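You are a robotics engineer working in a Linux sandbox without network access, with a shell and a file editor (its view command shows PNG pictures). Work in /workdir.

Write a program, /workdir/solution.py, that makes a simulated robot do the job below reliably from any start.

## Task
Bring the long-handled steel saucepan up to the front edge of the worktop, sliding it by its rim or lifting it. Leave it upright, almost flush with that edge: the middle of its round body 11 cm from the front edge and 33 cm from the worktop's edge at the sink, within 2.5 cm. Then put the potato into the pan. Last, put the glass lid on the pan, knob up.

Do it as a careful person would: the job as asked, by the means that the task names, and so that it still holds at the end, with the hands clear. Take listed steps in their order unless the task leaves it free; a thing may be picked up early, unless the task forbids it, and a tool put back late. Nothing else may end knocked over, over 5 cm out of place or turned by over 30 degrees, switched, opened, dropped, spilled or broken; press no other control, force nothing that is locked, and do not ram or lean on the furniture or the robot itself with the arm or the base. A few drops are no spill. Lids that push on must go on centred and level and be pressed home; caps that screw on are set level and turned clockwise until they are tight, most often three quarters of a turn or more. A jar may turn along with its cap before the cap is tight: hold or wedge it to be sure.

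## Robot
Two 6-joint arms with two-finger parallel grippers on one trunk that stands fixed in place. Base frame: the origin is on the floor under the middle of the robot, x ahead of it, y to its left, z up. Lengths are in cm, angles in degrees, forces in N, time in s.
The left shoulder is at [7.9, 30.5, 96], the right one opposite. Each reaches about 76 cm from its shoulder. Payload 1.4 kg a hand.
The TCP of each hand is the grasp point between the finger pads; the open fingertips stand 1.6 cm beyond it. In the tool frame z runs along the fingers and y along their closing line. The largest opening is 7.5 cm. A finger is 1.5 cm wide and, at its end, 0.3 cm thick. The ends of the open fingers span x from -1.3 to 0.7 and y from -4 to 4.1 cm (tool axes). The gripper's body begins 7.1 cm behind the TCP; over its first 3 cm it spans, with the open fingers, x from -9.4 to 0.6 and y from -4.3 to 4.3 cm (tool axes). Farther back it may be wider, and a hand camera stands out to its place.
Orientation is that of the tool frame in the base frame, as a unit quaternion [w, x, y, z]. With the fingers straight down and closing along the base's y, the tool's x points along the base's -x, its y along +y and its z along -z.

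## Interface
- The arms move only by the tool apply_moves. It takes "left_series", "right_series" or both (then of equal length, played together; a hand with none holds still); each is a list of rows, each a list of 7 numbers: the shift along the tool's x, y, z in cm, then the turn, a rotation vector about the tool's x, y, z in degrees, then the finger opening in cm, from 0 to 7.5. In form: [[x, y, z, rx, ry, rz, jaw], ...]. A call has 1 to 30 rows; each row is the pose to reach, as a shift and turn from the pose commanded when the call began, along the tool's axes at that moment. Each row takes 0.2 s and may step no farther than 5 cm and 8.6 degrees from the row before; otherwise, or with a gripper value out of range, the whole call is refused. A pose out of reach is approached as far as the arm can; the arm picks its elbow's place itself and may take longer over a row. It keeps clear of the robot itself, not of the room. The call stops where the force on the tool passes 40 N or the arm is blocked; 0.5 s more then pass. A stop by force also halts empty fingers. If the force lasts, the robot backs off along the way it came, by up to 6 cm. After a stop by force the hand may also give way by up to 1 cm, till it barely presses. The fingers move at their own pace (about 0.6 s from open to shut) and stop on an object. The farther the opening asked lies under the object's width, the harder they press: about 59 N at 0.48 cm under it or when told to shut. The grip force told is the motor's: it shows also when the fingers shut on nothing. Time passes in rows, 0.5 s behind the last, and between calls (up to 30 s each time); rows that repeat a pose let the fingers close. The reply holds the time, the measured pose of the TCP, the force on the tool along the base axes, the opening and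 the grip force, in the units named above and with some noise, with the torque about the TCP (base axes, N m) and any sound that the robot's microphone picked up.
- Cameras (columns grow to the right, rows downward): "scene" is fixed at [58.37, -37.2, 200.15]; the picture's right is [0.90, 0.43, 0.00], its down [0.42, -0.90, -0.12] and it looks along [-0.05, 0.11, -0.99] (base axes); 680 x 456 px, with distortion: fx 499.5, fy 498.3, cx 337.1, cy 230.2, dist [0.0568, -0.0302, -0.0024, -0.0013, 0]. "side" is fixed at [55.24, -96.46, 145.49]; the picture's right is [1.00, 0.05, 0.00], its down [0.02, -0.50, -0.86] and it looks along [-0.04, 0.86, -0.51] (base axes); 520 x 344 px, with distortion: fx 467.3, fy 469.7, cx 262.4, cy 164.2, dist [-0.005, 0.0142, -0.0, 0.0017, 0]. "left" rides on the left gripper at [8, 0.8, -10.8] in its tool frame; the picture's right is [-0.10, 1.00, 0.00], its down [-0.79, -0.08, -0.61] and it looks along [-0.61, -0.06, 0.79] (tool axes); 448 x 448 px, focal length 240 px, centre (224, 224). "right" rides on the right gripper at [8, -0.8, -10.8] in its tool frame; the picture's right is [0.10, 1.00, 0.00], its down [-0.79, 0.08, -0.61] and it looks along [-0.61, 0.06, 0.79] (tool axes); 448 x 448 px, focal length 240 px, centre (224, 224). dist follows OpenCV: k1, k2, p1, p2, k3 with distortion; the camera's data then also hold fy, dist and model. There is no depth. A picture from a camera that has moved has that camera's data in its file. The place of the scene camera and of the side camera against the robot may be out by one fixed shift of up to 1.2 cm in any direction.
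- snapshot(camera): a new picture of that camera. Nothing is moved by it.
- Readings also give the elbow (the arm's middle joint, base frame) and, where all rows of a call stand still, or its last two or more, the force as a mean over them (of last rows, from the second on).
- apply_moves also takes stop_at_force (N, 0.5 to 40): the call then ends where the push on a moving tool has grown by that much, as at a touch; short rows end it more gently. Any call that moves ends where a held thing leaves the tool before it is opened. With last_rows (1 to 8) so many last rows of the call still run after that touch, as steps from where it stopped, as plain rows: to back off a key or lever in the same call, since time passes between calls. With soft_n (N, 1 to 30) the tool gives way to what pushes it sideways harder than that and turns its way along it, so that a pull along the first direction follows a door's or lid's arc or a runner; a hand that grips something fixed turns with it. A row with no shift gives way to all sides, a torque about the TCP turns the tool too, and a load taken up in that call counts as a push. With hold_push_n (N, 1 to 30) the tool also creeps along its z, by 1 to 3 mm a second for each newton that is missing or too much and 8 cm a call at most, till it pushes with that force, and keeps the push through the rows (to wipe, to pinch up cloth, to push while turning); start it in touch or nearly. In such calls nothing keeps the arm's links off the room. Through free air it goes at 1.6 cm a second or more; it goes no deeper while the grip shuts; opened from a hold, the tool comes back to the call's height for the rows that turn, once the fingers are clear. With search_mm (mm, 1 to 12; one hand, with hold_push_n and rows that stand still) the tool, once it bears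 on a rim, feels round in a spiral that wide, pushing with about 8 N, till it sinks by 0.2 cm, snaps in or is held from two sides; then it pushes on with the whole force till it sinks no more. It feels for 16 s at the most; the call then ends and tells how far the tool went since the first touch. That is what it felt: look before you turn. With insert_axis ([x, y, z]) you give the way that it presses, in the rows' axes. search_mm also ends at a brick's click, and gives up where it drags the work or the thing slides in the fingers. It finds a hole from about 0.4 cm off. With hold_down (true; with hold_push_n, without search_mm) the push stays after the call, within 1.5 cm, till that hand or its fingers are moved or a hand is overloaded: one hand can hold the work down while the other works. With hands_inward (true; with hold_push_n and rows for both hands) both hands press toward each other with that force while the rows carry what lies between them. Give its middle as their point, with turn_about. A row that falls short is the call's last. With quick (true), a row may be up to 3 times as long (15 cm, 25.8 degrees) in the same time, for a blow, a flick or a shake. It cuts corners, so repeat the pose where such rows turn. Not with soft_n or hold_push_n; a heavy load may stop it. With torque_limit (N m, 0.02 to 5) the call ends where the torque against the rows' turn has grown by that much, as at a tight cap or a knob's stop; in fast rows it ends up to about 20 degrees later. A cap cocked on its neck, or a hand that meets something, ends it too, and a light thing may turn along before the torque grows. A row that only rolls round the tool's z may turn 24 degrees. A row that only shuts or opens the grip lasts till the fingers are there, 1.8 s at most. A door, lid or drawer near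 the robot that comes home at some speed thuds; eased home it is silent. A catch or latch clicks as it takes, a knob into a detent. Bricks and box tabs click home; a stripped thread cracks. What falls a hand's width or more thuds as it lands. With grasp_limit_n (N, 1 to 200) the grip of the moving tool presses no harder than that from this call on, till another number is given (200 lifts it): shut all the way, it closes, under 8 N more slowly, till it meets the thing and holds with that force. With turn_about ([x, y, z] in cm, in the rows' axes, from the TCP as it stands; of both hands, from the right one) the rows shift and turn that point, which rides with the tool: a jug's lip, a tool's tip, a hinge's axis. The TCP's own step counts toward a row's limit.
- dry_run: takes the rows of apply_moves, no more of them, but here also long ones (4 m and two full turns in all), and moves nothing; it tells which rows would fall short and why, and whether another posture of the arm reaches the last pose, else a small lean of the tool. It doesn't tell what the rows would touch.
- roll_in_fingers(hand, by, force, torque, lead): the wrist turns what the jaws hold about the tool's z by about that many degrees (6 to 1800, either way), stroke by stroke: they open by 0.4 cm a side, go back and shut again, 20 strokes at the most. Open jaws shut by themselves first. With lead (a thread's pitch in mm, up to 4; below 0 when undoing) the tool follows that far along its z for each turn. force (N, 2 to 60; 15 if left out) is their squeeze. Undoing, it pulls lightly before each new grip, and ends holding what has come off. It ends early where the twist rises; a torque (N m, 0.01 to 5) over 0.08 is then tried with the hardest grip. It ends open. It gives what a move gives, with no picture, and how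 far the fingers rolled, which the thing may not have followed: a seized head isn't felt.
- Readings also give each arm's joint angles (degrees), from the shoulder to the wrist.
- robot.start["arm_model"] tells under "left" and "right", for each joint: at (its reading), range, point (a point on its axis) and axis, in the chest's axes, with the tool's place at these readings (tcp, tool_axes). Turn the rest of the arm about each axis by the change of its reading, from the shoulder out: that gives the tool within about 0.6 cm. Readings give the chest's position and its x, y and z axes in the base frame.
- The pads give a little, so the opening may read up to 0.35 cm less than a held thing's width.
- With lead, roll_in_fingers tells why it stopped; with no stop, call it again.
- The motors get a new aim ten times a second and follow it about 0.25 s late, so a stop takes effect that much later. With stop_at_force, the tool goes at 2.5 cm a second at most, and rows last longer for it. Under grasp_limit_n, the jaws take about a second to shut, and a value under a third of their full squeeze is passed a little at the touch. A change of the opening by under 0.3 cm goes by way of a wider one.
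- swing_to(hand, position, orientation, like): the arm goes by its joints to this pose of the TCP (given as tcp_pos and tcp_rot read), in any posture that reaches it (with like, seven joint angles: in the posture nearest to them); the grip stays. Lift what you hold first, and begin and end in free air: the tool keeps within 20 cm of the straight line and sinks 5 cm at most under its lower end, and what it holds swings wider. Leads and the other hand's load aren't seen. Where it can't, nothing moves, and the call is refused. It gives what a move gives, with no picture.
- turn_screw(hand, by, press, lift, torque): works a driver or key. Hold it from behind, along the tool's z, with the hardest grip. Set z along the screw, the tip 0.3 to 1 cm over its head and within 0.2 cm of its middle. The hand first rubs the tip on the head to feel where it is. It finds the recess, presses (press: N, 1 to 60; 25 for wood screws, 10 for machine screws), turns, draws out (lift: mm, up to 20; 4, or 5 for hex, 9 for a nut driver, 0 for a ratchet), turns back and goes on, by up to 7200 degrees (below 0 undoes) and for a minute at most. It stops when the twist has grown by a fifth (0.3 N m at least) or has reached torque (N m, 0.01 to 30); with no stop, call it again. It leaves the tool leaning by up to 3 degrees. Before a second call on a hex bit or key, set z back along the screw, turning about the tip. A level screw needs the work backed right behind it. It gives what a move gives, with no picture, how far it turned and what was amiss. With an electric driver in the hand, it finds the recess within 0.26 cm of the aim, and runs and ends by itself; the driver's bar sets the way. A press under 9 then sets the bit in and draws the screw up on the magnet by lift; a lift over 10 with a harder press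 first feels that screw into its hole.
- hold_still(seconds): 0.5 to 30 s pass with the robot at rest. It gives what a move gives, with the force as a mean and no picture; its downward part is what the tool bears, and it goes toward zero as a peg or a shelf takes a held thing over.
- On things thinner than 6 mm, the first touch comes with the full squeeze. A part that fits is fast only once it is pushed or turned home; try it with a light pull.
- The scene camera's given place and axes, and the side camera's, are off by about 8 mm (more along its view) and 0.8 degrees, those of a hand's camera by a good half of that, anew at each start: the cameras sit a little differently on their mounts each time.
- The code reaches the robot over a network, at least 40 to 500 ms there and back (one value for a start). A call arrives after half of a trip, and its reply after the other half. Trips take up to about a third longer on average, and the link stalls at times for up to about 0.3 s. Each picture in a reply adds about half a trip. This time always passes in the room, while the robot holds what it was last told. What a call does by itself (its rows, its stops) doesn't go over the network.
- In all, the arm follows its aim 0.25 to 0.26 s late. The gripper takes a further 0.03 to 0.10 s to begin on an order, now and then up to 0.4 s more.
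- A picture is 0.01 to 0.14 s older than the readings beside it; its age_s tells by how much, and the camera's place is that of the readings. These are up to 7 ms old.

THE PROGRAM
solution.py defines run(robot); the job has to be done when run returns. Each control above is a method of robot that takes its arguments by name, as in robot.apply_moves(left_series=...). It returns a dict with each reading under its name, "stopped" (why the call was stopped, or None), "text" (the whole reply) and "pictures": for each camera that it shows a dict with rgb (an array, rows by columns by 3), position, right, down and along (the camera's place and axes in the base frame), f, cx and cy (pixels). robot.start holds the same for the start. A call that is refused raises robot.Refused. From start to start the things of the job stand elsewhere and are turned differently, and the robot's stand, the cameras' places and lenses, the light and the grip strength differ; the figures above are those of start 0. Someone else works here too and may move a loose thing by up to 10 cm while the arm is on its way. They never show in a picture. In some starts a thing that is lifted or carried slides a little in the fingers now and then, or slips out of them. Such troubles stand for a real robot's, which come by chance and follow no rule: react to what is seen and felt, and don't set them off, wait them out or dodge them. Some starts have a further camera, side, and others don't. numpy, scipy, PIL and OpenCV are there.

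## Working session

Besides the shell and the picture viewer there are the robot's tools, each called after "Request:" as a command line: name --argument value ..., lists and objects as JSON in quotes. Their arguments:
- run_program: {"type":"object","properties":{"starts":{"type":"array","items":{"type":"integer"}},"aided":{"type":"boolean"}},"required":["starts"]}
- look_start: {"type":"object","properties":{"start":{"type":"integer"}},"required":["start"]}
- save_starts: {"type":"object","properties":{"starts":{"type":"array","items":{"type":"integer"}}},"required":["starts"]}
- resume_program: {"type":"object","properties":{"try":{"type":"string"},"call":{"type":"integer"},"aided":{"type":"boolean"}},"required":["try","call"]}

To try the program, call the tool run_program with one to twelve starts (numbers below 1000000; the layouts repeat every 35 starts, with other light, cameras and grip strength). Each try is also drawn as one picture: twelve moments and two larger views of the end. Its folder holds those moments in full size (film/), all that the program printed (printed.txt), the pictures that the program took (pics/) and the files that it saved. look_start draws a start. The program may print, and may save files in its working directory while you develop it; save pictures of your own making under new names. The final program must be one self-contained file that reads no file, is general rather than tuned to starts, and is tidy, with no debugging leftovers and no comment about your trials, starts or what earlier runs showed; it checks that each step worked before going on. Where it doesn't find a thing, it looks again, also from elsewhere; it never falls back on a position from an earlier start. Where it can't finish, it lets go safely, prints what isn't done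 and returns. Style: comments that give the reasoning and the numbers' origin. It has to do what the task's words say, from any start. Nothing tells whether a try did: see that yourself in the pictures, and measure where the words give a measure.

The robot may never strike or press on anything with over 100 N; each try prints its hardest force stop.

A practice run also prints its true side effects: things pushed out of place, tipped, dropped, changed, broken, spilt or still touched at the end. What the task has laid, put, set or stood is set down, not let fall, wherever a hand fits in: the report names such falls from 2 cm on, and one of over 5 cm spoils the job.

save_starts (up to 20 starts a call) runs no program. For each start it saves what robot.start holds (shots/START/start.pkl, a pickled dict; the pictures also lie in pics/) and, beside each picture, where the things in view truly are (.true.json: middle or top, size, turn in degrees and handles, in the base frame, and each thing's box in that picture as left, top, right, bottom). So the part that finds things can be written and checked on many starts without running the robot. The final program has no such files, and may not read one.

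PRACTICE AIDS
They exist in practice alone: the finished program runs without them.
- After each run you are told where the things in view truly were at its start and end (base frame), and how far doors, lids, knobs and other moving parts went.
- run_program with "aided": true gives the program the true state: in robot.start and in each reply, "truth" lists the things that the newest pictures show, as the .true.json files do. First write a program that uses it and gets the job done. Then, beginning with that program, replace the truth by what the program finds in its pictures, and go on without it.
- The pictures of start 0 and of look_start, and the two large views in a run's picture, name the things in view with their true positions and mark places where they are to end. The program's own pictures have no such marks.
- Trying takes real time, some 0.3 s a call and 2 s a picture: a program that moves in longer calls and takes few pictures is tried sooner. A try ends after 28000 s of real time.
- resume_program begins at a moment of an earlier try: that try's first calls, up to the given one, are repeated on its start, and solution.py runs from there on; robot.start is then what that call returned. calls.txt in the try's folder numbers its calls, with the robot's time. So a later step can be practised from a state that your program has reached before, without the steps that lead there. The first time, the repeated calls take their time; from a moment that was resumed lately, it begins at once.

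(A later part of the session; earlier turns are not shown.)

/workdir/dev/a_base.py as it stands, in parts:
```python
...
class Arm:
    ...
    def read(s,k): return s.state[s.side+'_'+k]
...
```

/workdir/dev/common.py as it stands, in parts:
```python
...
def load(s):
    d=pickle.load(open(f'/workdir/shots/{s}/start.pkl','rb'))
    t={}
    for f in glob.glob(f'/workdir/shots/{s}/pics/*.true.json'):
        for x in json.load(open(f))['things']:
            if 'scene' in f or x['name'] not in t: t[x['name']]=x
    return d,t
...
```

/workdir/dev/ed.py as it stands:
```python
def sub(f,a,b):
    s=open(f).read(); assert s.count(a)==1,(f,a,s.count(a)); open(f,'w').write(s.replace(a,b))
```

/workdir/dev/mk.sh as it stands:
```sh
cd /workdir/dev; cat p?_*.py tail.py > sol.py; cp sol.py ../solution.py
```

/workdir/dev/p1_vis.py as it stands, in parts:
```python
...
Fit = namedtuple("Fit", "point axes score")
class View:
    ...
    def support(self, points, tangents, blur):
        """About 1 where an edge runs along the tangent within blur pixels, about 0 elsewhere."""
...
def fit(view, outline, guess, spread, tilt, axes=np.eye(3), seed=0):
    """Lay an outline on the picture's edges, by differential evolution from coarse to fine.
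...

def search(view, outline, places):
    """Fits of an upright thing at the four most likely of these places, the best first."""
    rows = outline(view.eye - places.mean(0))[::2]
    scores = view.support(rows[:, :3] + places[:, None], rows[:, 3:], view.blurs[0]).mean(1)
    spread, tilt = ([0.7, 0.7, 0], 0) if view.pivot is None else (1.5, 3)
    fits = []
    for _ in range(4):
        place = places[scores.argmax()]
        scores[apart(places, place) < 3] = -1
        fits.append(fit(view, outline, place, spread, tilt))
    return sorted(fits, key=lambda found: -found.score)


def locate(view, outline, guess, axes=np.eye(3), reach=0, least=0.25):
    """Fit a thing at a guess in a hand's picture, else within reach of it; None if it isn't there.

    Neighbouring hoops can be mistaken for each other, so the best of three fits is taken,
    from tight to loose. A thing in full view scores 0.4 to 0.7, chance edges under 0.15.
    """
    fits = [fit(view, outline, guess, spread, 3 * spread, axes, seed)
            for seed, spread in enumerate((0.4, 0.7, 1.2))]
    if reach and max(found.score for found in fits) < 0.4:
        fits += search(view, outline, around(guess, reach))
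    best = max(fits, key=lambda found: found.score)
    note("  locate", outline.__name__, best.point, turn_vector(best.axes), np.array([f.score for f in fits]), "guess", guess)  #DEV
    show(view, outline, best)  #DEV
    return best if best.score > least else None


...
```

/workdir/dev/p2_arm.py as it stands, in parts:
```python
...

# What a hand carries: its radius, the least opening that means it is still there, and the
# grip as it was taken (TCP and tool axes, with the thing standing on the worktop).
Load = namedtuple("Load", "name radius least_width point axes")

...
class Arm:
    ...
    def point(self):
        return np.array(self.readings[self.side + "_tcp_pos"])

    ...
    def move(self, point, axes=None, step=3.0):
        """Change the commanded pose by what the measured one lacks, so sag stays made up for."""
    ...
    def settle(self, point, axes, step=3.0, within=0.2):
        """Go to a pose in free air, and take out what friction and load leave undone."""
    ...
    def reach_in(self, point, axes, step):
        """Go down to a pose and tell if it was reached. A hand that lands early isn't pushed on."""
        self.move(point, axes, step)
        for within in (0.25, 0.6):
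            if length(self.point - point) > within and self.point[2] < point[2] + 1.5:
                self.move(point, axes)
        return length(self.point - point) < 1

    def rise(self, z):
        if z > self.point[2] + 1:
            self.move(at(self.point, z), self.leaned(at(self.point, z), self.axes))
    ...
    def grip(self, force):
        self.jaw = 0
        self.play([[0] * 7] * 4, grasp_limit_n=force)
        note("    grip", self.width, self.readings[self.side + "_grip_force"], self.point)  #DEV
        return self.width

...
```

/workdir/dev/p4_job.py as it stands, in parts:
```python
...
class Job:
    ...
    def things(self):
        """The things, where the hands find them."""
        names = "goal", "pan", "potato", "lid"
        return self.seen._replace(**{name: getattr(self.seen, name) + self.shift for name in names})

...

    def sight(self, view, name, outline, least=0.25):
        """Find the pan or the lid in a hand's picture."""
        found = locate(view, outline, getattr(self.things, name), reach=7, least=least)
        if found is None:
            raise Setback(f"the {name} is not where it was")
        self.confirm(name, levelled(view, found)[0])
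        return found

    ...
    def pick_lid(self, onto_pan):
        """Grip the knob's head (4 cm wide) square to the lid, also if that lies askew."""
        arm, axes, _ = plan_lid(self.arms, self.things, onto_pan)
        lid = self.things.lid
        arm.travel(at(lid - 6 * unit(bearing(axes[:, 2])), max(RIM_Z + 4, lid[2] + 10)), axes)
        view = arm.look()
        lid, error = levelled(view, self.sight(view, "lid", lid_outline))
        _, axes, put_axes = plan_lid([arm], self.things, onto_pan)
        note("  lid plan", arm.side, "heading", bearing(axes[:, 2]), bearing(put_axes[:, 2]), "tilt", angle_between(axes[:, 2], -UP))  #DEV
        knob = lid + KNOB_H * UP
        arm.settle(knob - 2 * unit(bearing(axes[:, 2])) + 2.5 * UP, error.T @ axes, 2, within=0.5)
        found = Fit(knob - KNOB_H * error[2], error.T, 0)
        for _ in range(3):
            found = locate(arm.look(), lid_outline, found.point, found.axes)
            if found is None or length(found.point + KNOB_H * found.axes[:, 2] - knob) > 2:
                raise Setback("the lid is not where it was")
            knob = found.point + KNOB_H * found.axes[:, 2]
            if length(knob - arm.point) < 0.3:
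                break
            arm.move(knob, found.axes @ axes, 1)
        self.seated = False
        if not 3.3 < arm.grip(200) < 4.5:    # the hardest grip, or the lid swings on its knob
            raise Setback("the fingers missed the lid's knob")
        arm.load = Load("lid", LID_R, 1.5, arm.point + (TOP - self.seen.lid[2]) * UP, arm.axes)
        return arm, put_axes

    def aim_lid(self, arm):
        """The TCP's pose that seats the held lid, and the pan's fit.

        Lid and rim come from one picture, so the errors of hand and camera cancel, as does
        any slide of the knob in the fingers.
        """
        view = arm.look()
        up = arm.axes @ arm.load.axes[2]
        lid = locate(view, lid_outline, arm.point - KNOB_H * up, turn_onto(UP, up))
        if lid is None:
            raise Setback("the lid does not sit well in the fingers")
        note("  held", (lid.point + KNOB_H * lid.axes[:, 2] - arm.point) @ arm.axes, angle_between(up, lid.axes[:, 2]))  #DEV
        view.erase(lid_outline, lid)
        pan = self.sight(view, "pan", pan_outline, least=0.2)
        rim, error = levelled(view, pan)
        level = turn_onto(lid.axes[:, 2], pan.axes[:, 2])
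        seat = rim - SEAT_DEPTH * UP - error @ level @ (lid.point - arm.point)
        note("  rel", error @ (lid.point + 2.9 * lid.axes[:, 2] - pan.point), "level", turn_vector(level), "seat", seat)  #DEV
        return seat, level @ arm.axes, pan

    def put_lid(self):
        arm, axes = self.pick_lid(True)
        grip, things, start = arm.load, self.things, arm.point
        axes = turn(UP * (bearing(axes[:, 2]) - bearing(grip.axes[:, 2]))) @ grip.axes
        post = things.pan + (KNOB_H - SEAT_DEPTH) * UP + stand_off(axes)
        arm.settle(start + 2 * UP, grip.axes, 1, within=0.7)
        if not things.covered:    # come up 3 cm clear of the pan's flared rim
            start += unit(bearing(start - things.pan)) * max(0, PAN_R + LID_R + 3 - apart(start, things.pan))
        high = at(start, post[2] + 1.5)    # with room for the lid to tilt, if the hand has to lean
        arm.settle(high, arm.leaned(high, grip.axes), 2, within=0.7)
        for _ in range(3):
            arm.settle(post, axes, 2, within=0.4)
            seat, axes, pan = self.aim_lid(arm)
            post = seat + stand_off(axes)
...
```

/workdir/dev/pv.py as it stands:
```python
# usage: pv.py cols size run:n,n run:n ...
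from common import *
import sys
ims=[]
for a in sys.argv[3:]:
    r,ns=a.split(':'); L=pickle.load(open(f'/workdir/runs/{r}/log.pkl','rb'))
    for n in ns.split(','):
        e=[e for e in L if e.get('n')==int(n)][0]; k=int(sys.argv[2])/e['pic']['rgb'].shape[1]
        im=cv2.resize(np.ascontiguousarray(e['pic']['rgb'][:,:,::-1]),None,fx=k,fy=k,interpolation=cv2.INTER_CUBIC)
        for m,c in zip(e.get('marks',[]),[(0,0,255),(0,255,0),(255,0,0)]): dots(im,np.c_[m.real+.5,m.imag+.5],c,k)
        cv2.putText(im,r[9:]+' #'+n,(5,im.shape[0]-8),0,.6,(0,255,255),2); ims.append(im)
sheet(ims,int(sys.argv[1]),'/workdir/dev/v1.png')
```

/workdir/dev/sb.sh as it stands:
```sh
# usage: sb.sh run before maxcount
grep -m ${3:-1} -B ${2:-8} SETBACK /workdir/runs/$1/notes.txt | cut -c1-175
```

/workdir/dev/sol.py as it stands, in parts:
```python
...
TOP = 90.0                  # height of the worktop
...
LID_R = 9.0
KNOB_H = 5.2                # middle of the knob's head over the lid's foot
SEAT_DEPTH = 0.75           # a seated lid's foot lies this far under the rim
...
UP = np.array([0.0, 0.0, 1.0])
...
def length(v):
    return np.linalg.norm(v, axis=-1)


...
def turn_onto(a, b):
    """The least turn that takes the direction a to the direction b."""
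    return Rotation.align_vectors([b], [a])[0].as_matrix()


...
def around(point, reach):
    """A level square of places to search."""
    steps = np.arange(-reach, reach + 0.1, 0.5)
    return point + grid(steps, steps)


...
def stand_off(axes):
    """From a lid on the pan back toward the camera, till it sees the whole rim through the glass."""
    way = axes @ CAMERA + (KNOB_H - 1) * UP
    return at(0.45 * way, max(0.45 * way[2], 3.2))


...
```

View /workdir/runs/011_start119/film.png

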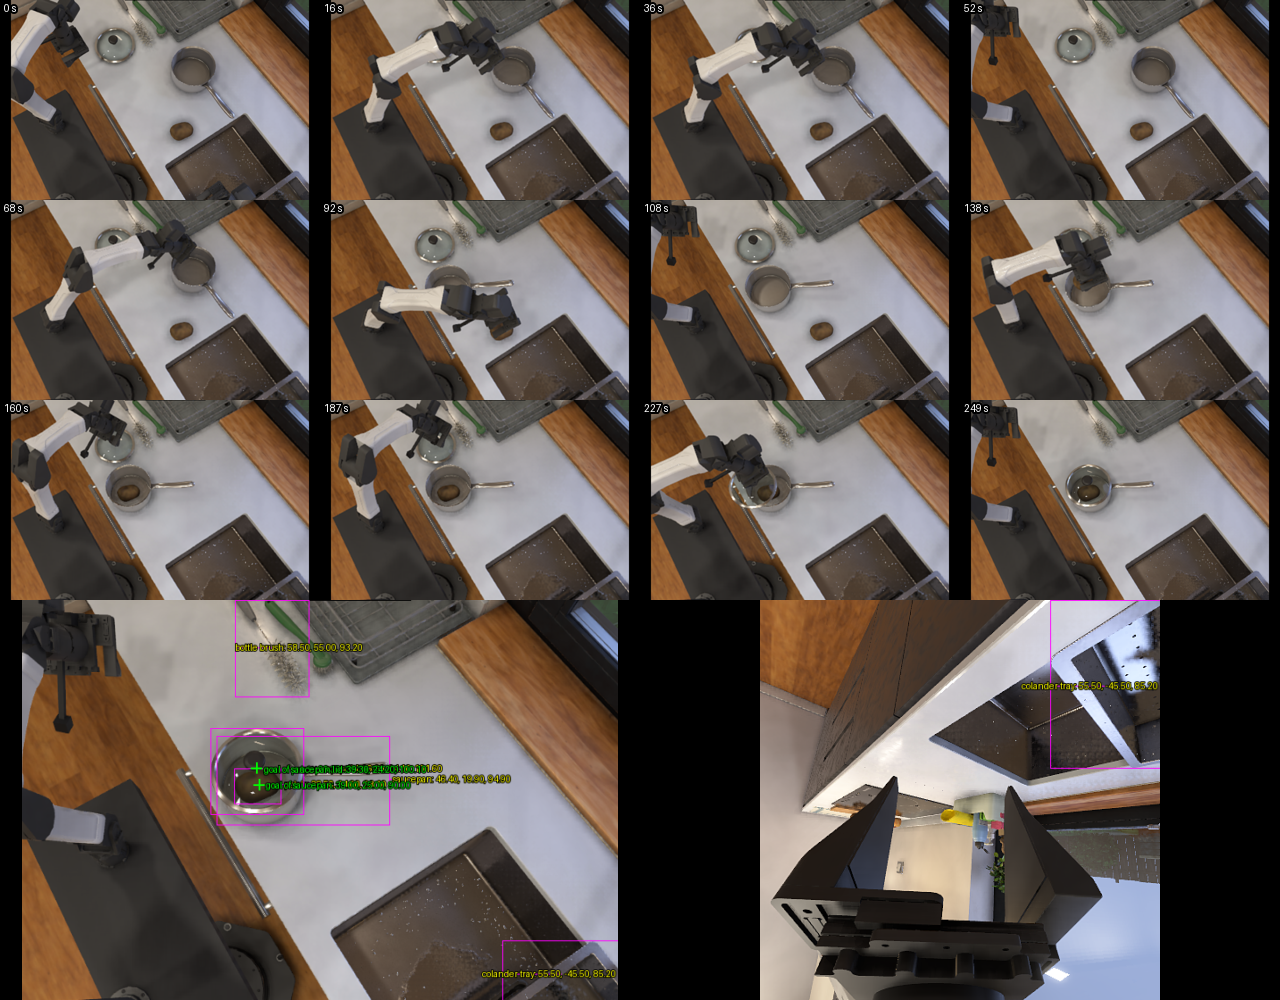

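```bash
cd /workdir/dev; grep -n -B12 -A3 "fingers missed the pan" /workdir/runs/008_start119/solution.py; grep -n -A12 "def reach_in\|def travel" /workdir/runs/008_start119/solution.py; grep -B8 -m1 "    grip" /workdir/runs/008_start114/notes.txt | cut -c1-175
```

```text
844-        arm.jaw = 5.5
845-        arm.travel(point + max(5.5, 6.5 - (axes @ CAMERA)[2]) * UP, axes)
846-        view = arm.look()
847-        again = locate(view, pan_outline, rim, 0.17)
848-        if again is None or apart(levelled(view, again)[0], rim) > 2.5:
849-            raise Setback("the pan is not where it was")
850-
851-        arm.move(point, axes, 1.2)
852-        if length(arm.point - point) < 1.5:
853-            arm.move(point, axes)
854-        # The wall with its flare is 0.5 to 1.1 cm thick; a harder pinch on it tips the pan.
855-        if length(arm.point - point) > 1 or not 0.15 < arm.grip(30) < 2:
856:            raise Setback("the fingers missed the pan's rim")
857-        point, axes = arm.point, arm.axes
858-        for part in (0.5, 1):
859-            target, turned, _ = slid(things, point, axes, swing, part)
523:    def travel(self, point, axes):
524-        """With an empty hand: up, across and down."""
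525-        above = at(point, max(TRAVEL_Z, point[2]))
526-        self.rise(TRAVEL_Z)
527-        self.move(above, self.leaned(above, axes))
528-        self.settle(point, self.leaned(point, axes), within=0.5)
529-
530-    def grip(self, force):
531-        self.jaw = 0
532-        self.play([[0] * 7] * 4, grasp_limit_n=force)
533-        note("    grip", self.width, self.readings[self.side + "_grip_force"], self.point)  #DEV
534-        return self.width
535-
  confirm pan [ 67.14 -12.84  98.94] shift [ 0.07 -0.62  0.  ]
  slide plan right [62.24 -6.01 98.  ] heading 35.68 tilt 55.00 swing 30 way [-23.22  13.03  -9.4 ]
    r to [ 62.24  -6.01 109.  ] err [ 0.03 -0.37  0.34] [-0.15 -0.17 -0.13] lag [-0.49  1.18 -0.68] F [3.2, 1.1, 2.7] w 5.48  
    r to [ 62.24  -6.01 104.33] err [0.25 0.24 0.33] [ 0.36 -0.84  0.17] lag [-0.74  0.93 -1.01] F [2.6, 0.2, 1.1] w 5.48  
#13 right t 22.90 pan [ 66.9 -13.   94.9] y-90 t0 pot [ 42.3 -29.9  92.6] y87 t0 lid [49.7 27.9 92.9] y-90 t0
  locate pan_outline [ 67.34 -12.79  98.68] [1.08 0.93 0.  ] 0.37 guess [ 67.14 -12.84  98.94]
    r to [62.24 -6.01 97.54] err [-0.14  0.27 -1.42] [-0.71  1.67  0.2 ] lag [-0.6   0.66  0.42] F [6.3, 2.3, 1.3] w 5.48  
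    r to [62.24 -6.01 97.54] err [-0.07  0.1  -0.52] [-0.19  0.38 -0.03] lag [-0.53  0.56  0.94] F [10.8, 4.0, 1.0] w 5.48  
    grip 0.73 43.70 [62.47 -6.14 97.24]
```

```bash
cd /workdir/dev; python3 - <<'E'
from ed import sub
sub('p2_arm.py','''        """Go down to a pose and tell if it was reached. A hand that lands early isn't pushed on."""
        self.move(point, axes, step)
        for within in (0.25, 0.6):
            if length(self.point - point) > within and self.point[2] < point[2] + 1.5:
''','''        """Go down to a pose and tell if it was reached.

        Friction leaves the hand up to 2 cm short, which the next move takes out. A hand that
        is short by more, or still is after that, has landed on something and isn't pushed on.
        """
        self.move(point, axes, step)
        for within, short in ((0.25, 3), (0.5, 1.2)):
            if length(self.point - point) > within and self.point[2] < point[2] + short:
''')
E
sh mk.sh
for s in 108 111 118; do echo == $s; grep -E "SETBACK|STEP|SURVEY|SEATED" /workdir/runs/011_start$s/notes.txt | cut -c1-200; done; grep -h SEATED /workdir/runs/011*/notes.txt
```

```text
== 108
SURVEY [49.01 -9.02 90.  ] [ 71.53 -17.48  99.4 ] -91 [ 46.76 -37.89  92.65] -64.94 [53.88 22.96 90.  ] pan off [22.52 -8.47  9.4 ]
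STEP slide_pan
SURVEY [49.01 -9.02 90.  ] [48.8  -8.84 99.4 ] -60 [ 46.74 -37.88  92.65] -64.76 [53.88 22.96 90.  ] pan off [-0.21  0.18  9.4 ]
STEP put_potato
SURVEY [49.01 -9.02 90.  ] [48.78 -8.67 99.4 ] -60 [48.58 -8.81 92.65] 23.33 [53.88 22.96 90.  ] pan off [-0.22  0.35  9.4 ]
STEP put_lid
SETBACK the pan has been moved
SURVEY [49.01 -9.02 90.  ] [48.84 -8.86 99.4 ] -60 [48.59 -8.83 92.65] 23.44 [53.45 23.21 90.  ] pan off [-0.17  0.16  9.4 ]
STEP put_lid
SEATED ((0.087450565209685), ([-0.25, -0.32, -0.9 ]))
SURVEY [49.01 -9.02 90.  ] [48.94 -8.65 99.4 ] -62 [49.01 -8.42 92.65] 0 [48.94 -8.65 98.65] pan off [-0.07  0.37  9.4 ]
== 111
SURVEY [ 43.58 -14.79  90.  ] [ 69.4 -17.4  99.4] -91 [ 44.51 -39.55  92.65] -18.32 [49.6   8.03 90.  ] pan off [25.82 -2.61  9.4 ]
STEP slide_pan
SURVEY [ 43.58 -14.79  90.  ] [ 43.54 -14.52  99.4 ] -41 [ 44.5  -39.56  92.65] -18.81 [49.6   8.03 90.  ] pan off [-0.05  0.27  9.4 ]
STEP put_potato
SETBACK the pan has been moved
SURVEY [ 43.58 -14.79  90.  ] [ 43.99 -21.44  99.4 ] -43 [ 44.64 -40.08  92.65] -21.99 [49.6   8.03 90.  ] pan off [ 0.41 -6.65  9.4 ]
STEP slide_pan
SURVEY [ 43.58 -14.79  90.  ] [ 43.99 -14.65  99.4 ] -46 [ 44.64 -40.08  92.65] -22.14 [49.58  8.02 90.  ] pan off [0.41 0.14 9.4 ]
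STEP put_potato
SURVEY [ 43.58 -14.79  90.  ] [ 44.07 -14.62  99.4 ] -46 [ 44.23 -14.91  92.65] 16.50 [49.6   8.03 90.  ] pan off [0.49 0.17 9.4 ]
STEP put_lid
SEATED ((0.7299885950741369), ([ 0.07, -0.  , -0.86]))
SURVEY [ 43.58 -14.79  90.  ] [ 44.39 -14.49  99.4 ] -48 [ 44.56 -14.23  92.65] 0 [ 44.39 -14.49  98.65] pan off [0.8 0.3 9.4]
== 118
SURVEY [42.66  0.15 90.  ] [65.71 -6.17 99.4 ] -90 [ 49.13 -26.77  92.65] -64.74 [46.89 13.63 90.  ] pan off [23.05 -6.32  9.4 ]
STEP move_lid_aside
SURVEY [42.66  0.15 90.  ] [65.3 -6.7 99.4] -89 [ 49.15 -26.77  92.65] -64.60 [47.  21.1 90. ] pan off [22.63 -6.85  9.4 ]
STEP slide_pan
SETBACK the fingers missed the pan's rim
SURVEY [42.66  0.15 90.  ] [65.31 -6.63 99.4 ] -89 [ 49.15 -26.77  92.65] -64.73 [47.  21.1 90. ] pan off [22.65 -6.78  9.4 ]
STEP slide_pan
SURVEY [42.66  0.15 90.  ] [42.41 -0.45 99.4 ] -49 [ 49.13 -26.77  92.65] -64.75 [47.  21.1 90. ] pan off [-0.25 -0.6   9.4 ]
STEP put_potato
SETBACK the pan has been moved
SURVEY [42.66  0.15 90.  ] [45.93 -6.06 99.4 ] -50 [ 49.25 -26.14  92.65] -64.45 [47.  21.1 90. ] pan off [ 3.27 -6.21  9.4 ]
STEP slide_pan
SURVEY [42.66  0.15 90.  ] [43.06  0.55 99.4 ] -46 [ 49.24 -26.14  92.65] -64.26 [47.  21.1 90. ] pan off [0.4 0.4 9.4]
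STEP put_potato
SURVEY [42.66  0.15 90.  ] [43.    0.51 99.4 ] -46 [42.24  0.16 92.65] 34.92 [47.  21.1 90. ] pan off [0.34 0.36 9.4 ]
STEP put_lid
SEATED ((1.9763444208218583), ([-0.3 , -0.08, -0.71]))
SURVEY [42.66  0.15 90.  ] [43.28  0.64 99.4 ] -47 [43.11  0.62 92.65] 0 [43.28  0.64 98.65] pan off [0.62 0.49 9.4 ]
SEATED ((0.087450565209685), ([-0.25, -0.32, -0.9 ]))
SEATED ((1.850879237494618), ([-0.21,  0.  , -0.76]))
SEATED ((0.7299885950741369), ([ 0.07, -0.  , -0.86]))
SEATED ((0.7980869098248813), ([ 0.05,  0.19, -0.85]))
SEATED ((0.5691598188234415), ([-0.05,  0.04, -0.83]))
SEATED ((0.35690324044119903), ([-0.2 , -0.33, -0.79]))
SEATED ((0.13062231407174515), ([-0.15, -0.24, -1.02]))
SEATED ((1.9763444208218583), ([-0.3 , -0.08, -0.71]))
SEATED ((1.013578946164365), ([ 0.01, -0.17, -0.75]))
SEATED ((0.7720065118090238), ([ 0.01,  0.01, -0.78]))
SEATED ((0.7511863478710753), ([ 0.1 ,  0.21, -0.87]))
```

```bash
cd /workdir/dev; sh sb.sh 011_start108 30 1; grep -A40 -m1 SETBACK /workdir/runs/011_start108/notes.txt | grep -E "confirm|plan" ; grep -E "confirm" /workdir/runs/011_start108/notes.txt
```

```text
  fingers [ 0.52  0.42 -0.23 -0.3 ]
  locate lid_outline [54.64 20.69 92.53] [-3.8  -5.29  0.  ] [0.31 0.44 0.48] guess [53.91 22.84 90.  ]
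  confirm lid [53.62 21.42 91.81] shift [-0.26 -1.54  0.  ]
  lid plan left heading -10.22 -43.40 tilt 52.00
    l to [51.65 21.77 99.51] err [-0.06  0.09  0.73] [ 0.33 -0.84 -0.25] lag [-0.63 -1.15 -0.75] F [-1.5, 1.0, 1.7] w 7.50  
    l to [51.65 21.77 99.51] err [-0.   -0.02 -0.07] [-0.16 -0.43 -0.03] lag [-0.62 -1.13 -0.67] F [-5.3, -0.1, -0.3] w 7.50  
#57 left t 97.40 pan [48.85 -9.71 94.9 ] y-60 t0 pot [48.7 -9.8 93.1] y-149 t0 lid [53.7 21.6 92.9] y-86 t0
  fingers [ 0.56  0.4  -0.28 -0.11]
  locate lid_outline [53.7  20.6  92.42] [-4.75 -4.82  0.06] [0.48 0.49 0.49] guess [54.1  21.07 91.85]
    l to [53.27 21.03 97.58] err [-0.34 -0.08 -0.52] [0.09 1.03 0.09] lag [-0.29 -1.04 -0.15] F [-5.8, 1.2, -0.5] w 7.50  
#59 left t 100.10 pan [48.85 -9.71 94.9 ] y-60 t0 pot [48.7 -9.8 93.1] y-149 t0 lid [53.7 21.6 92.9] y-86 t0
  fingers [ 0.54  0.35 -0.19 -0.09]
  locate lid_outline [53.56 20.69 92.22] [-4.8  -4.86  0.06] [0.47 0.47 0.47] guess [53.7  20.6  92.42]
    l to [53.12 21.12 97.38] err [ 0.14 -0.18  0.08] [-0.26  0.   -0.3 ] lag [-0.43 -0.86 -0.23] F [-1.6, 0.2, 0.9] w 7.50  
#61 left t 102.30 pan [48.85 -9.71 94.9 ] y-60 t0 pot [48.7 -9.8 93.1] y-149 t0 lid [53.7 21.6 92.9] y-86 t0
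  locate lid_outline [53.55 20.77 92.2 ] [-4.77 -4.79  0.06] [0.44 0.44 0.44] guess [53.56 20.69 92.22]
    l to [53.11 21.2  97.36] err [ 0.21 -0.19  0.13] [ 0.01 -0.19 -0.13] lag [-0.64 -0.67 -0.35] F [0.7, -0.4, 0.8] w 7.50  
    grip 3.97 52.70 [53.34 21.06 97.48]
    l to [53.34 21.06 99.48] err [-0.37  0.14 -1.71] [0.39 2.08 0.04] lag [-0.29 -0.86  1.37] F [-1.2, 0.5, -5.5] w 3.97  
    l to [53.34 21.06 99.48] err [-0.6   0.07 -1.3 ] [ 0.5   2.68 -0.09] lag [ 0.31 -0.93  2.67] F [3.5, 0.1, -3.6] w 3.97  
    l to [53.34 21.06 99.48] err [-0.23  0.09 -0.51] [0.17 1.33 0.11] lag [ 0.54 -1.02  3.18] F [-4.2, 0.6, -7.5] w 3.97  
    l to [ 53.34  21.06 108.55] err [ 0.48 -0.09  0.7 ] [-0.17 -1.43 -0.11] lag [ 0.06 -0.93  2.48] F [-3.4, 1.2, -7.6] w 3.97  
    l to [ 53.34  21.06 108.55] err [ 0.29 -0.04  0.41] [-0.17 -0.76 -0.03] lag [-0.23 -0.89  2.07] F [2.4, 0.2, -1.9] w 3.97  
    l to [ 43.95  -6.28 107.05] err [0.1  0.47 0.28] [ 0.07 -0.38  0.28] lag [-0.32 -1.36  1.79] F [-5.6, 6.3, -7.5] w 3.97  
    l to [ 43.95  -6.28 107.05] err [0.03 0.11 0.23] [-0.09 -0.22  0.15] lag [-0.35 -1.47  1.56] F [-2.3, 3.2, -4.2] w 3.97  
#71 left t 117.10 pan [48.85 -9.71 94.9 ] y-60 t0 pot [48.7 -9.8 93.1] y-149 t0 lid [ 45.2  -4.7 102.3] y-117 t1
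  locate lid_outline [ 44.06  -6.67 102.08] [-7.38 -2.46  0.01] [0.33 0.42 0.44] guess [ 44.    -6.18 102.08]
  held [ 0.16  0.04 -0.16] 7.63
  locate pan_outline [ 54.68 -14.16 100.04] [-5.04  3.98  0.  ] [0.1  0.2  0.22 0.25 0.24 0.21 0.19] guess [ 48.53 -10.21  99.4 ]
  confirm pan [ 55.19 -13.53 100.12] shift [ 6.4  -4.86  0.  ]
SETBACK the pan has been moved
  confirm lid [53.01 21.73 92.02] shift [-0.45 -1.47  0.  ]
  lid plan left heading -9.97 -43.57 tilt 52.00
  confirm pan [ 71.5  -17.97 100.95] shift [-0.03 -0.48  0.  ]
  confirm potato [ 47.77 -39.4   92.65] shift [ 1.03 -1.52  0.  ]
  confirm pan [ 48.86  -9.08 100.15] shift [ 0.06 -0.24  0.  ]
  confirm lid [53.62 21.42 91.81] shift [-0.26 -1.54  0.  ]
  confirm pan [ 55.19 -13.53 100.12] shift [ 6.4  -4.86  0.  ]
  confirm lid [53.01 21.73 92.02] shift [-0.45 -1.47  0.  ]
  confirm pan [ 48.54 -11.82 101.49] shift [-0.3  -2.96  0.  ]
  confirm pan [ 47.76 -10.94 101.88] shift [-1.08 -2.08  0.  ]
  confirm pan [ 48.01 -10.44 102.22] shift [-0.84 -1.58  0.  ]
```

```bash
cd /workdir/dev; grep -A70 -m1 SETBACK /workdir/runs/011_start108/notes.txt | grep -E "^#|locate|rel|held" | tail -22 | cut -c1-170; python3 pv.py 2 640 011_start108:71,107
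```

```text
  locate lid_outline [54.   20.9  92.68] [-4.3  -5.14  0.  ] [0.32 0.44 0.48] guess [53.33 22.44 90.  ]
#89 left t 150.60 pan [48.85 -9.71 94.9 ] y-60 t0 pot [48.7 -9.8 93.1] y-149 t0 lid [53.3 21.8 92.9] y-86 t0
  locate lid_outline [53.35 21.19 92.42] [-4.71 -4.75  0.03] [0.5 0.5 0.5] guess [53.47 21.34 92.05]
#91 left t 153.30 pan [48.85 -9.71 94.9 ] y-60 t0 pot [48.7 -9.8 93.1] y-149 t0 lid [53.3 21.8 92.9] y-86 t0
  locate lid_outline [53.22 21.21 92.25] [-4.75 -4.85  0.03] [0.46 0.45 0.46] guess [53.35 21.19 92.42]
#100 left t 167.40 pan [48.85 -9.71 94.9 ] y-60 t0 pot [48.7 -9.8 93.1] y-149 t0 lid [ 45.3  -5.2 102.3] y-117 t1
  locate lid_outline [ 44.18  -7.05 102.12] [-6.91 -2.02  0.  ] [0.37 0.44 0.46] guess [ 43.81  -6.35 102.04]
  held [-0.15  0.06  0.15] 7.11
  locate pan_outline [ 48.29 -11.95 101.41] [-1.28  2.49  0.  ] [0.12 0.22 0.25 0.25 0.21 0.19 0.19] guess [ 48.39 -10.33  99.4 ]
  rel [-4.36  5.17  3.52] level [ 5.63  4.49 -0.35] seat [ 48.34 -11.73 105.92]
#103 left t 172.20 pan [48.85 -9.71 94.9 ] y-60 t0 pot [48.7 -9.8 93.1] y-149 t0 lid [ 45.   -6.3 104.4] y-118 t8
  locate lid_outline [ 43.77  -8.07 103.97] [-1.08  2.43 -0.16] [0.38 0.45 0.47] guess [ 43.41  -7.37 103.96]
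  held [-0.17  0.06  0.13] 6.91
  locate pan_outline [ 48.1  -11.76 102.5 ] [-6.79 -2.78  0.  ] [0.14 0.24 0.28 0.27 0.17 0.17 0.11] guess [ 48.54 -11.82  99.4 ]
  rel [-3.98  3.19  4.98] level [-5.72 -5.2   0.34] seat [ 47.56 -10.85 106.28]
#107 left t 178.60 pan [48.85 -9.71 94.9 ] y-60 t0 pot [48.7 -9.8 93.1] y-149 t0 lid [ 44.4  -5.9 104.2] y-117 t1
  locate lid_outline [ 43.46  -7.56 104.2 ] [-6.86 -2.77  0.05] [0.32 0.39 0.41] guess [ 43.07  -6.89 104.08]
  held [-0.18  0.09  0.11] 7.19
  locate pan_outline [ 48.2  -11.32 102.9 ] [-7.54 -1.67  0.  ] [0.12 0.31 0.38 0.35 0.32 0.3  0.18] guess [ 47.76 -10.94  99.4 ]
  rel [-4.75  3.51  4.82] level [-0.67  1.08 -0.16] seat [ 47.8  -10.38 106.61]
#111 left t 185.90 pan [48.85 -9.71 94.9 ] y-60 t0 pot [48.7 -9.8 93.1] y-149 t0 lid [ 49.1  -9.5 103.3] y-117 t0
#115 left t 189.80 pan [48.85 -9.71 94.9 ] y-60 t0 pot [48.7 -9.8 93.1] y-149 t0 lid [ 49.1  -9.6 101.8] y-118 t1
```

```bash
cd /workdir/dev; cat > w2.py <<'E'
import re,glob,sys
import numpy as np
for f in sorted(glob.glob('/workdir/runs/0*/notes.txt')):
    if int(f[14:17])<5: continue
    L=open(f).read().split('\n'); out=[]; cam='';step=''; last=None
    for l in L:
        if l.startswith('#'): cam=l.split()[1]
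        if l.startswith('STEP'): step=l[5:]
        m=re.match(r'  confirm (pan|lid) \[(.*?)\]',l)
        if m:
            p=np.array(m.group(2).split(),float); z=p[2]-(99.4 if m.group(1)=='pan' else 90)
            key=(step,m.group(1))
            s='%s:%s%s %+.1f'%(cam[0],step[:5],m.group(1)[0],z)
            if key==last: out[-1]=s
            else: out.append(s)
            last=key
    print(f[14:-10],' | '.join(out[:6]))
E
python3 w2.py
```

```text
007_start0 r:slidep -0.5 | r:put_pp -0.1 | r:put_ll -0.2 | r:put_lp -0.3
007_start10 r:slidep +0.4 | r:put_pp +0.1 | l:put_ll -0.4 | l:put_lp -0.0
007_start11 r:slidep +0.1 | r:put_pp +0.3 | l:put_ll +1.0 | l:put_lp +1.4
007_start18 r:slidep -0.4 | r:put_pp -0.2 | r:put_ll -0.4 | r:put_lp -0.5
007_start23 r:slidep +1.0 | r:put_pp +0.3 | r:put_ll +1.5 | r:put_lp +1.2
007_start27 l:slidep -1.3
007_start31 r:slidep +0.2 | r:put_pp +0.2 | l:put_ll +0.1 | l:put_lp +0.2
007_start7 l:<lambl -0.2 | r:slidep -0.4 | r:put_pp -0.2 | l:put_ll -0.1 | l:put_lp +0.1
008_start105 r:slidep -0.5 | r:put_pp -0.3 | r:put_ll -0.3 | r:put_lp -0.5
008_start106 r:slidep -0.0 | r:put_pp -0.1 | l:put_ll -0.0 | l:put_lp +0.2
008_start107 l:slidep -0.6 | l:put_pp -0.1 | l:put_ll -0.4 | l:put_lp -0.3
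008_start108 r:slidep +1.2 | r:put_pp +0.8 | l:put_ll +2.0
008_start109 r:slidep +0.0 | r:put_pp +0.0 | l:put_ll +0.2 | l:put_lp +0.3
008_start110 r:slidep -0.1 | r:put_pp +0.4 | l:put_ll -0.1 | l:put_lp +0.1
008_start111 r:slidep +1.1 | r:put_pp +0.1 | l:put_ll +0.1 | l:put_lp +0.2
008_start112 l:move_l -0.0 | r:slidep -0.3 | r:put_pp -0.1 | l:put_ll -0.1 | l:put_lp +0.2
008_start113 
008_start114 r:slidep -0.5 | r:put_pp -0.1 | l:put_ll -0.2 | l:put_lp -0.0
008_start119 l:slidep +0.2 | l:put_pp +0.0 | l:put_ll +0.3 | l:put_lp +0.2
008_start132 l:slidep -1.1 | l:put_pp -0.8 | l:put_ll -1.0 | l:put_lp -1.0
011_start108 r:slidep +1.5 | r:put_pp +0.8 | l:put_ll +1.8 | l:put_lp +0.7 | l:put_ll +2.0 | l:put_lp +2.8
011_start109 r:slidep -0.1 | r:put_pp -0.2 | l:put_ll +0.2 | l:put_lp +0.3
011_start111 r:slidep +1.1 | r:put_pp +0.1 | r:slidep +0.5 | r:put_pp +0.1 | r:put_ll +1.0 | r:put_lp +0.9
011_start113 r:slidep +0.1 | r:put_pp -0.1 | l:put_ll -0.7 | l:put_lp -0.3
011_start114 l:slidep -0.0 | r:put_pp -0.1
011_start115 r:slidep +0.3 | r:put_pp -0.1 | r:put_ll +0.3 | r:put_lp +0.2
011_start116 r:slidep +0.0 | r:put_pp +0.2 | r:slidep -0.0 | r:put_pp +0.1 | l:put_ll +0.9 | l:put_lp +1.3
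011_start117 r:slidep +0.6 | r:put_pp +0.2 | l:put_ll +1.0 | l:put_lp +1.4
011_start118 l:move_l -0.6 | r:slidep +1.1 | r:put_pp +0.4 | r:slidep +0.7 | r:put_pp +0.6 | l:put_ll -0.8
011_start119 l:slidep +0.4 | l:put_pp +0.1 | l:put_ll +0.3 | l:put_lp +0.3
011_start120 r:slidep -0.3 | r:put_pp -0.1 | r:put_ll -0.1 | r:put_lp -0.4
011_start121 r:slidep +0.7 | r:put_pp +0.5 | l:put_ll +0.2 | l:put_lp +0.2
```

```bash
cd /workdir/dev; python3 - <<'E'
from ed import sub
sub('p1_vis.py','''def search(view, outline, places):
    """Fits of an upright thing at the four most likely of these places, the best first."""
    rows = outline(view.eye - places.mean(0))[::2]
    scores = view.support(rows[:, :3] + places[:, None], rows[:, 3:], view.blurs[0]).mean(1)
''','''def search(view, outline, places, axes=np.eye(3)):
    """Fits of a thing at the four most likely of these places, the best first."""
    rows = outline((view.eye - places.mean(0)) @ axes)[::2]
    points, tangents = rows[:, :3] @ axes.T, rows[:, 3:] @ axes.T
    scores = view.support(points + places[:, None], tangents, view.blurs[0]).mean(1)
''')
sub('p1_vis.py','fits.append(fit(view, outline, place, spread, tilt))','fits.append(fit(view, outline, place, spread, tilt, axes))')
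sub('p1_vis.py','fits += search(view, outline, around(guess, reach))','fits += search(view, outline, around(guess, reach), axes)')
sub('p2_arm.py','''# What a hand carries: its radius, the least opening that means it is still there, and the
# grip as it was taken (TCP and tool axes, with the thing standing on the worktop).
Load = namedtuple("Load", "name radius least_width point axes")''','''# What a hand carries: its radius, the least opening that means it is still there, the grip
# as it was taken (TCP and tool axes, with the thing standing on the worktop) and, for the
# lid, its axis in the tool frame.
Load = namedtuple("Load", "name radius least_width point axes axis", defaults=[None])''')
sub('p4_job.py','''    def sight(self, view, name, outline, least=0.25):
        """Find the pan or the lid in a hand's picture."""
        found = locate(view, outline, getattr(self.things, name), reach=7, least=least)
''','''    def sight(self, view, name, outline, guess=None, least=0.25):
        """Find the pan or the lid in a hand's picture."""
        guess = guess or Fit(getattr(self.things, name), np.eye(3), 0)
        found = locate(view, outline, guess.point, guess.axes, reach=7, least=least)
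''')
sub('p4_job.py','''        arm.load = Load("lid", LID_R, 1.5, arm.point + (TOP - self.seen.lid[2]) * UP, arm.axes)
''','''        arm.load = Load("lid", LID_R, 1.5, arm.point + (TOP - self.seen.lid[2]) * UP, arm.axes,
                        found.axes[:, 2] @ arm.axes)
''')
sub('p4_job.py','''    def aim_lid(self, arm):
        """The TCP's pose that seats the held lid, and the pan's fit.''','''    def aim_lid(self, arm, pan):
        """The TCP's pose that seats the held lid, and a better fit of the pan.''')
sub('p4_job.py','up = arm.axes @ arm.load.axes[2]','up = arm.axes @ arm.load.axis')
sub('p4_job.py','''        pan = self.sight(view, "pan", pan_outline, least=0.2)
        rim, error''','''        pan = self.sight(view, "pan", pan_outline, pan, least=0.2)
        rim, error''')
sub('p4_job.py','''        post = things.pan + (KNOB_H - SEAT_DEPTH) * UP + stand_off(axes)
''','''
        # The grip has told how far the hand's height and tilt are misread: up to 3 cm and 7 degrees.
        rim = things.pan + (grip.point[2] - TOP - KNOB_H) * UP
        post = rim + (KNOB_H - SEAT_DEPTH) * UP + stand_off(axes)
        tilted = turn_onto(UP, axes @ grip.axis)
        pan = Fit(post + tilted @ (rim - post), tilted, 0)

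''')
sub('p4_job.py','''        for _ in range(3):
            arm.settle(post, axes, 2, within=0.4)
            seat, axes, pan = self.aim_lid(arm)''','''        for _ in range(4):
            arm.settle(post, axes, 2, within=0.4)
            seat, axes, pan = self.aim_lid(arm, pan)''')
E
sh mk.sh; python3 -c "import sol"
```

```text
(no output)
```

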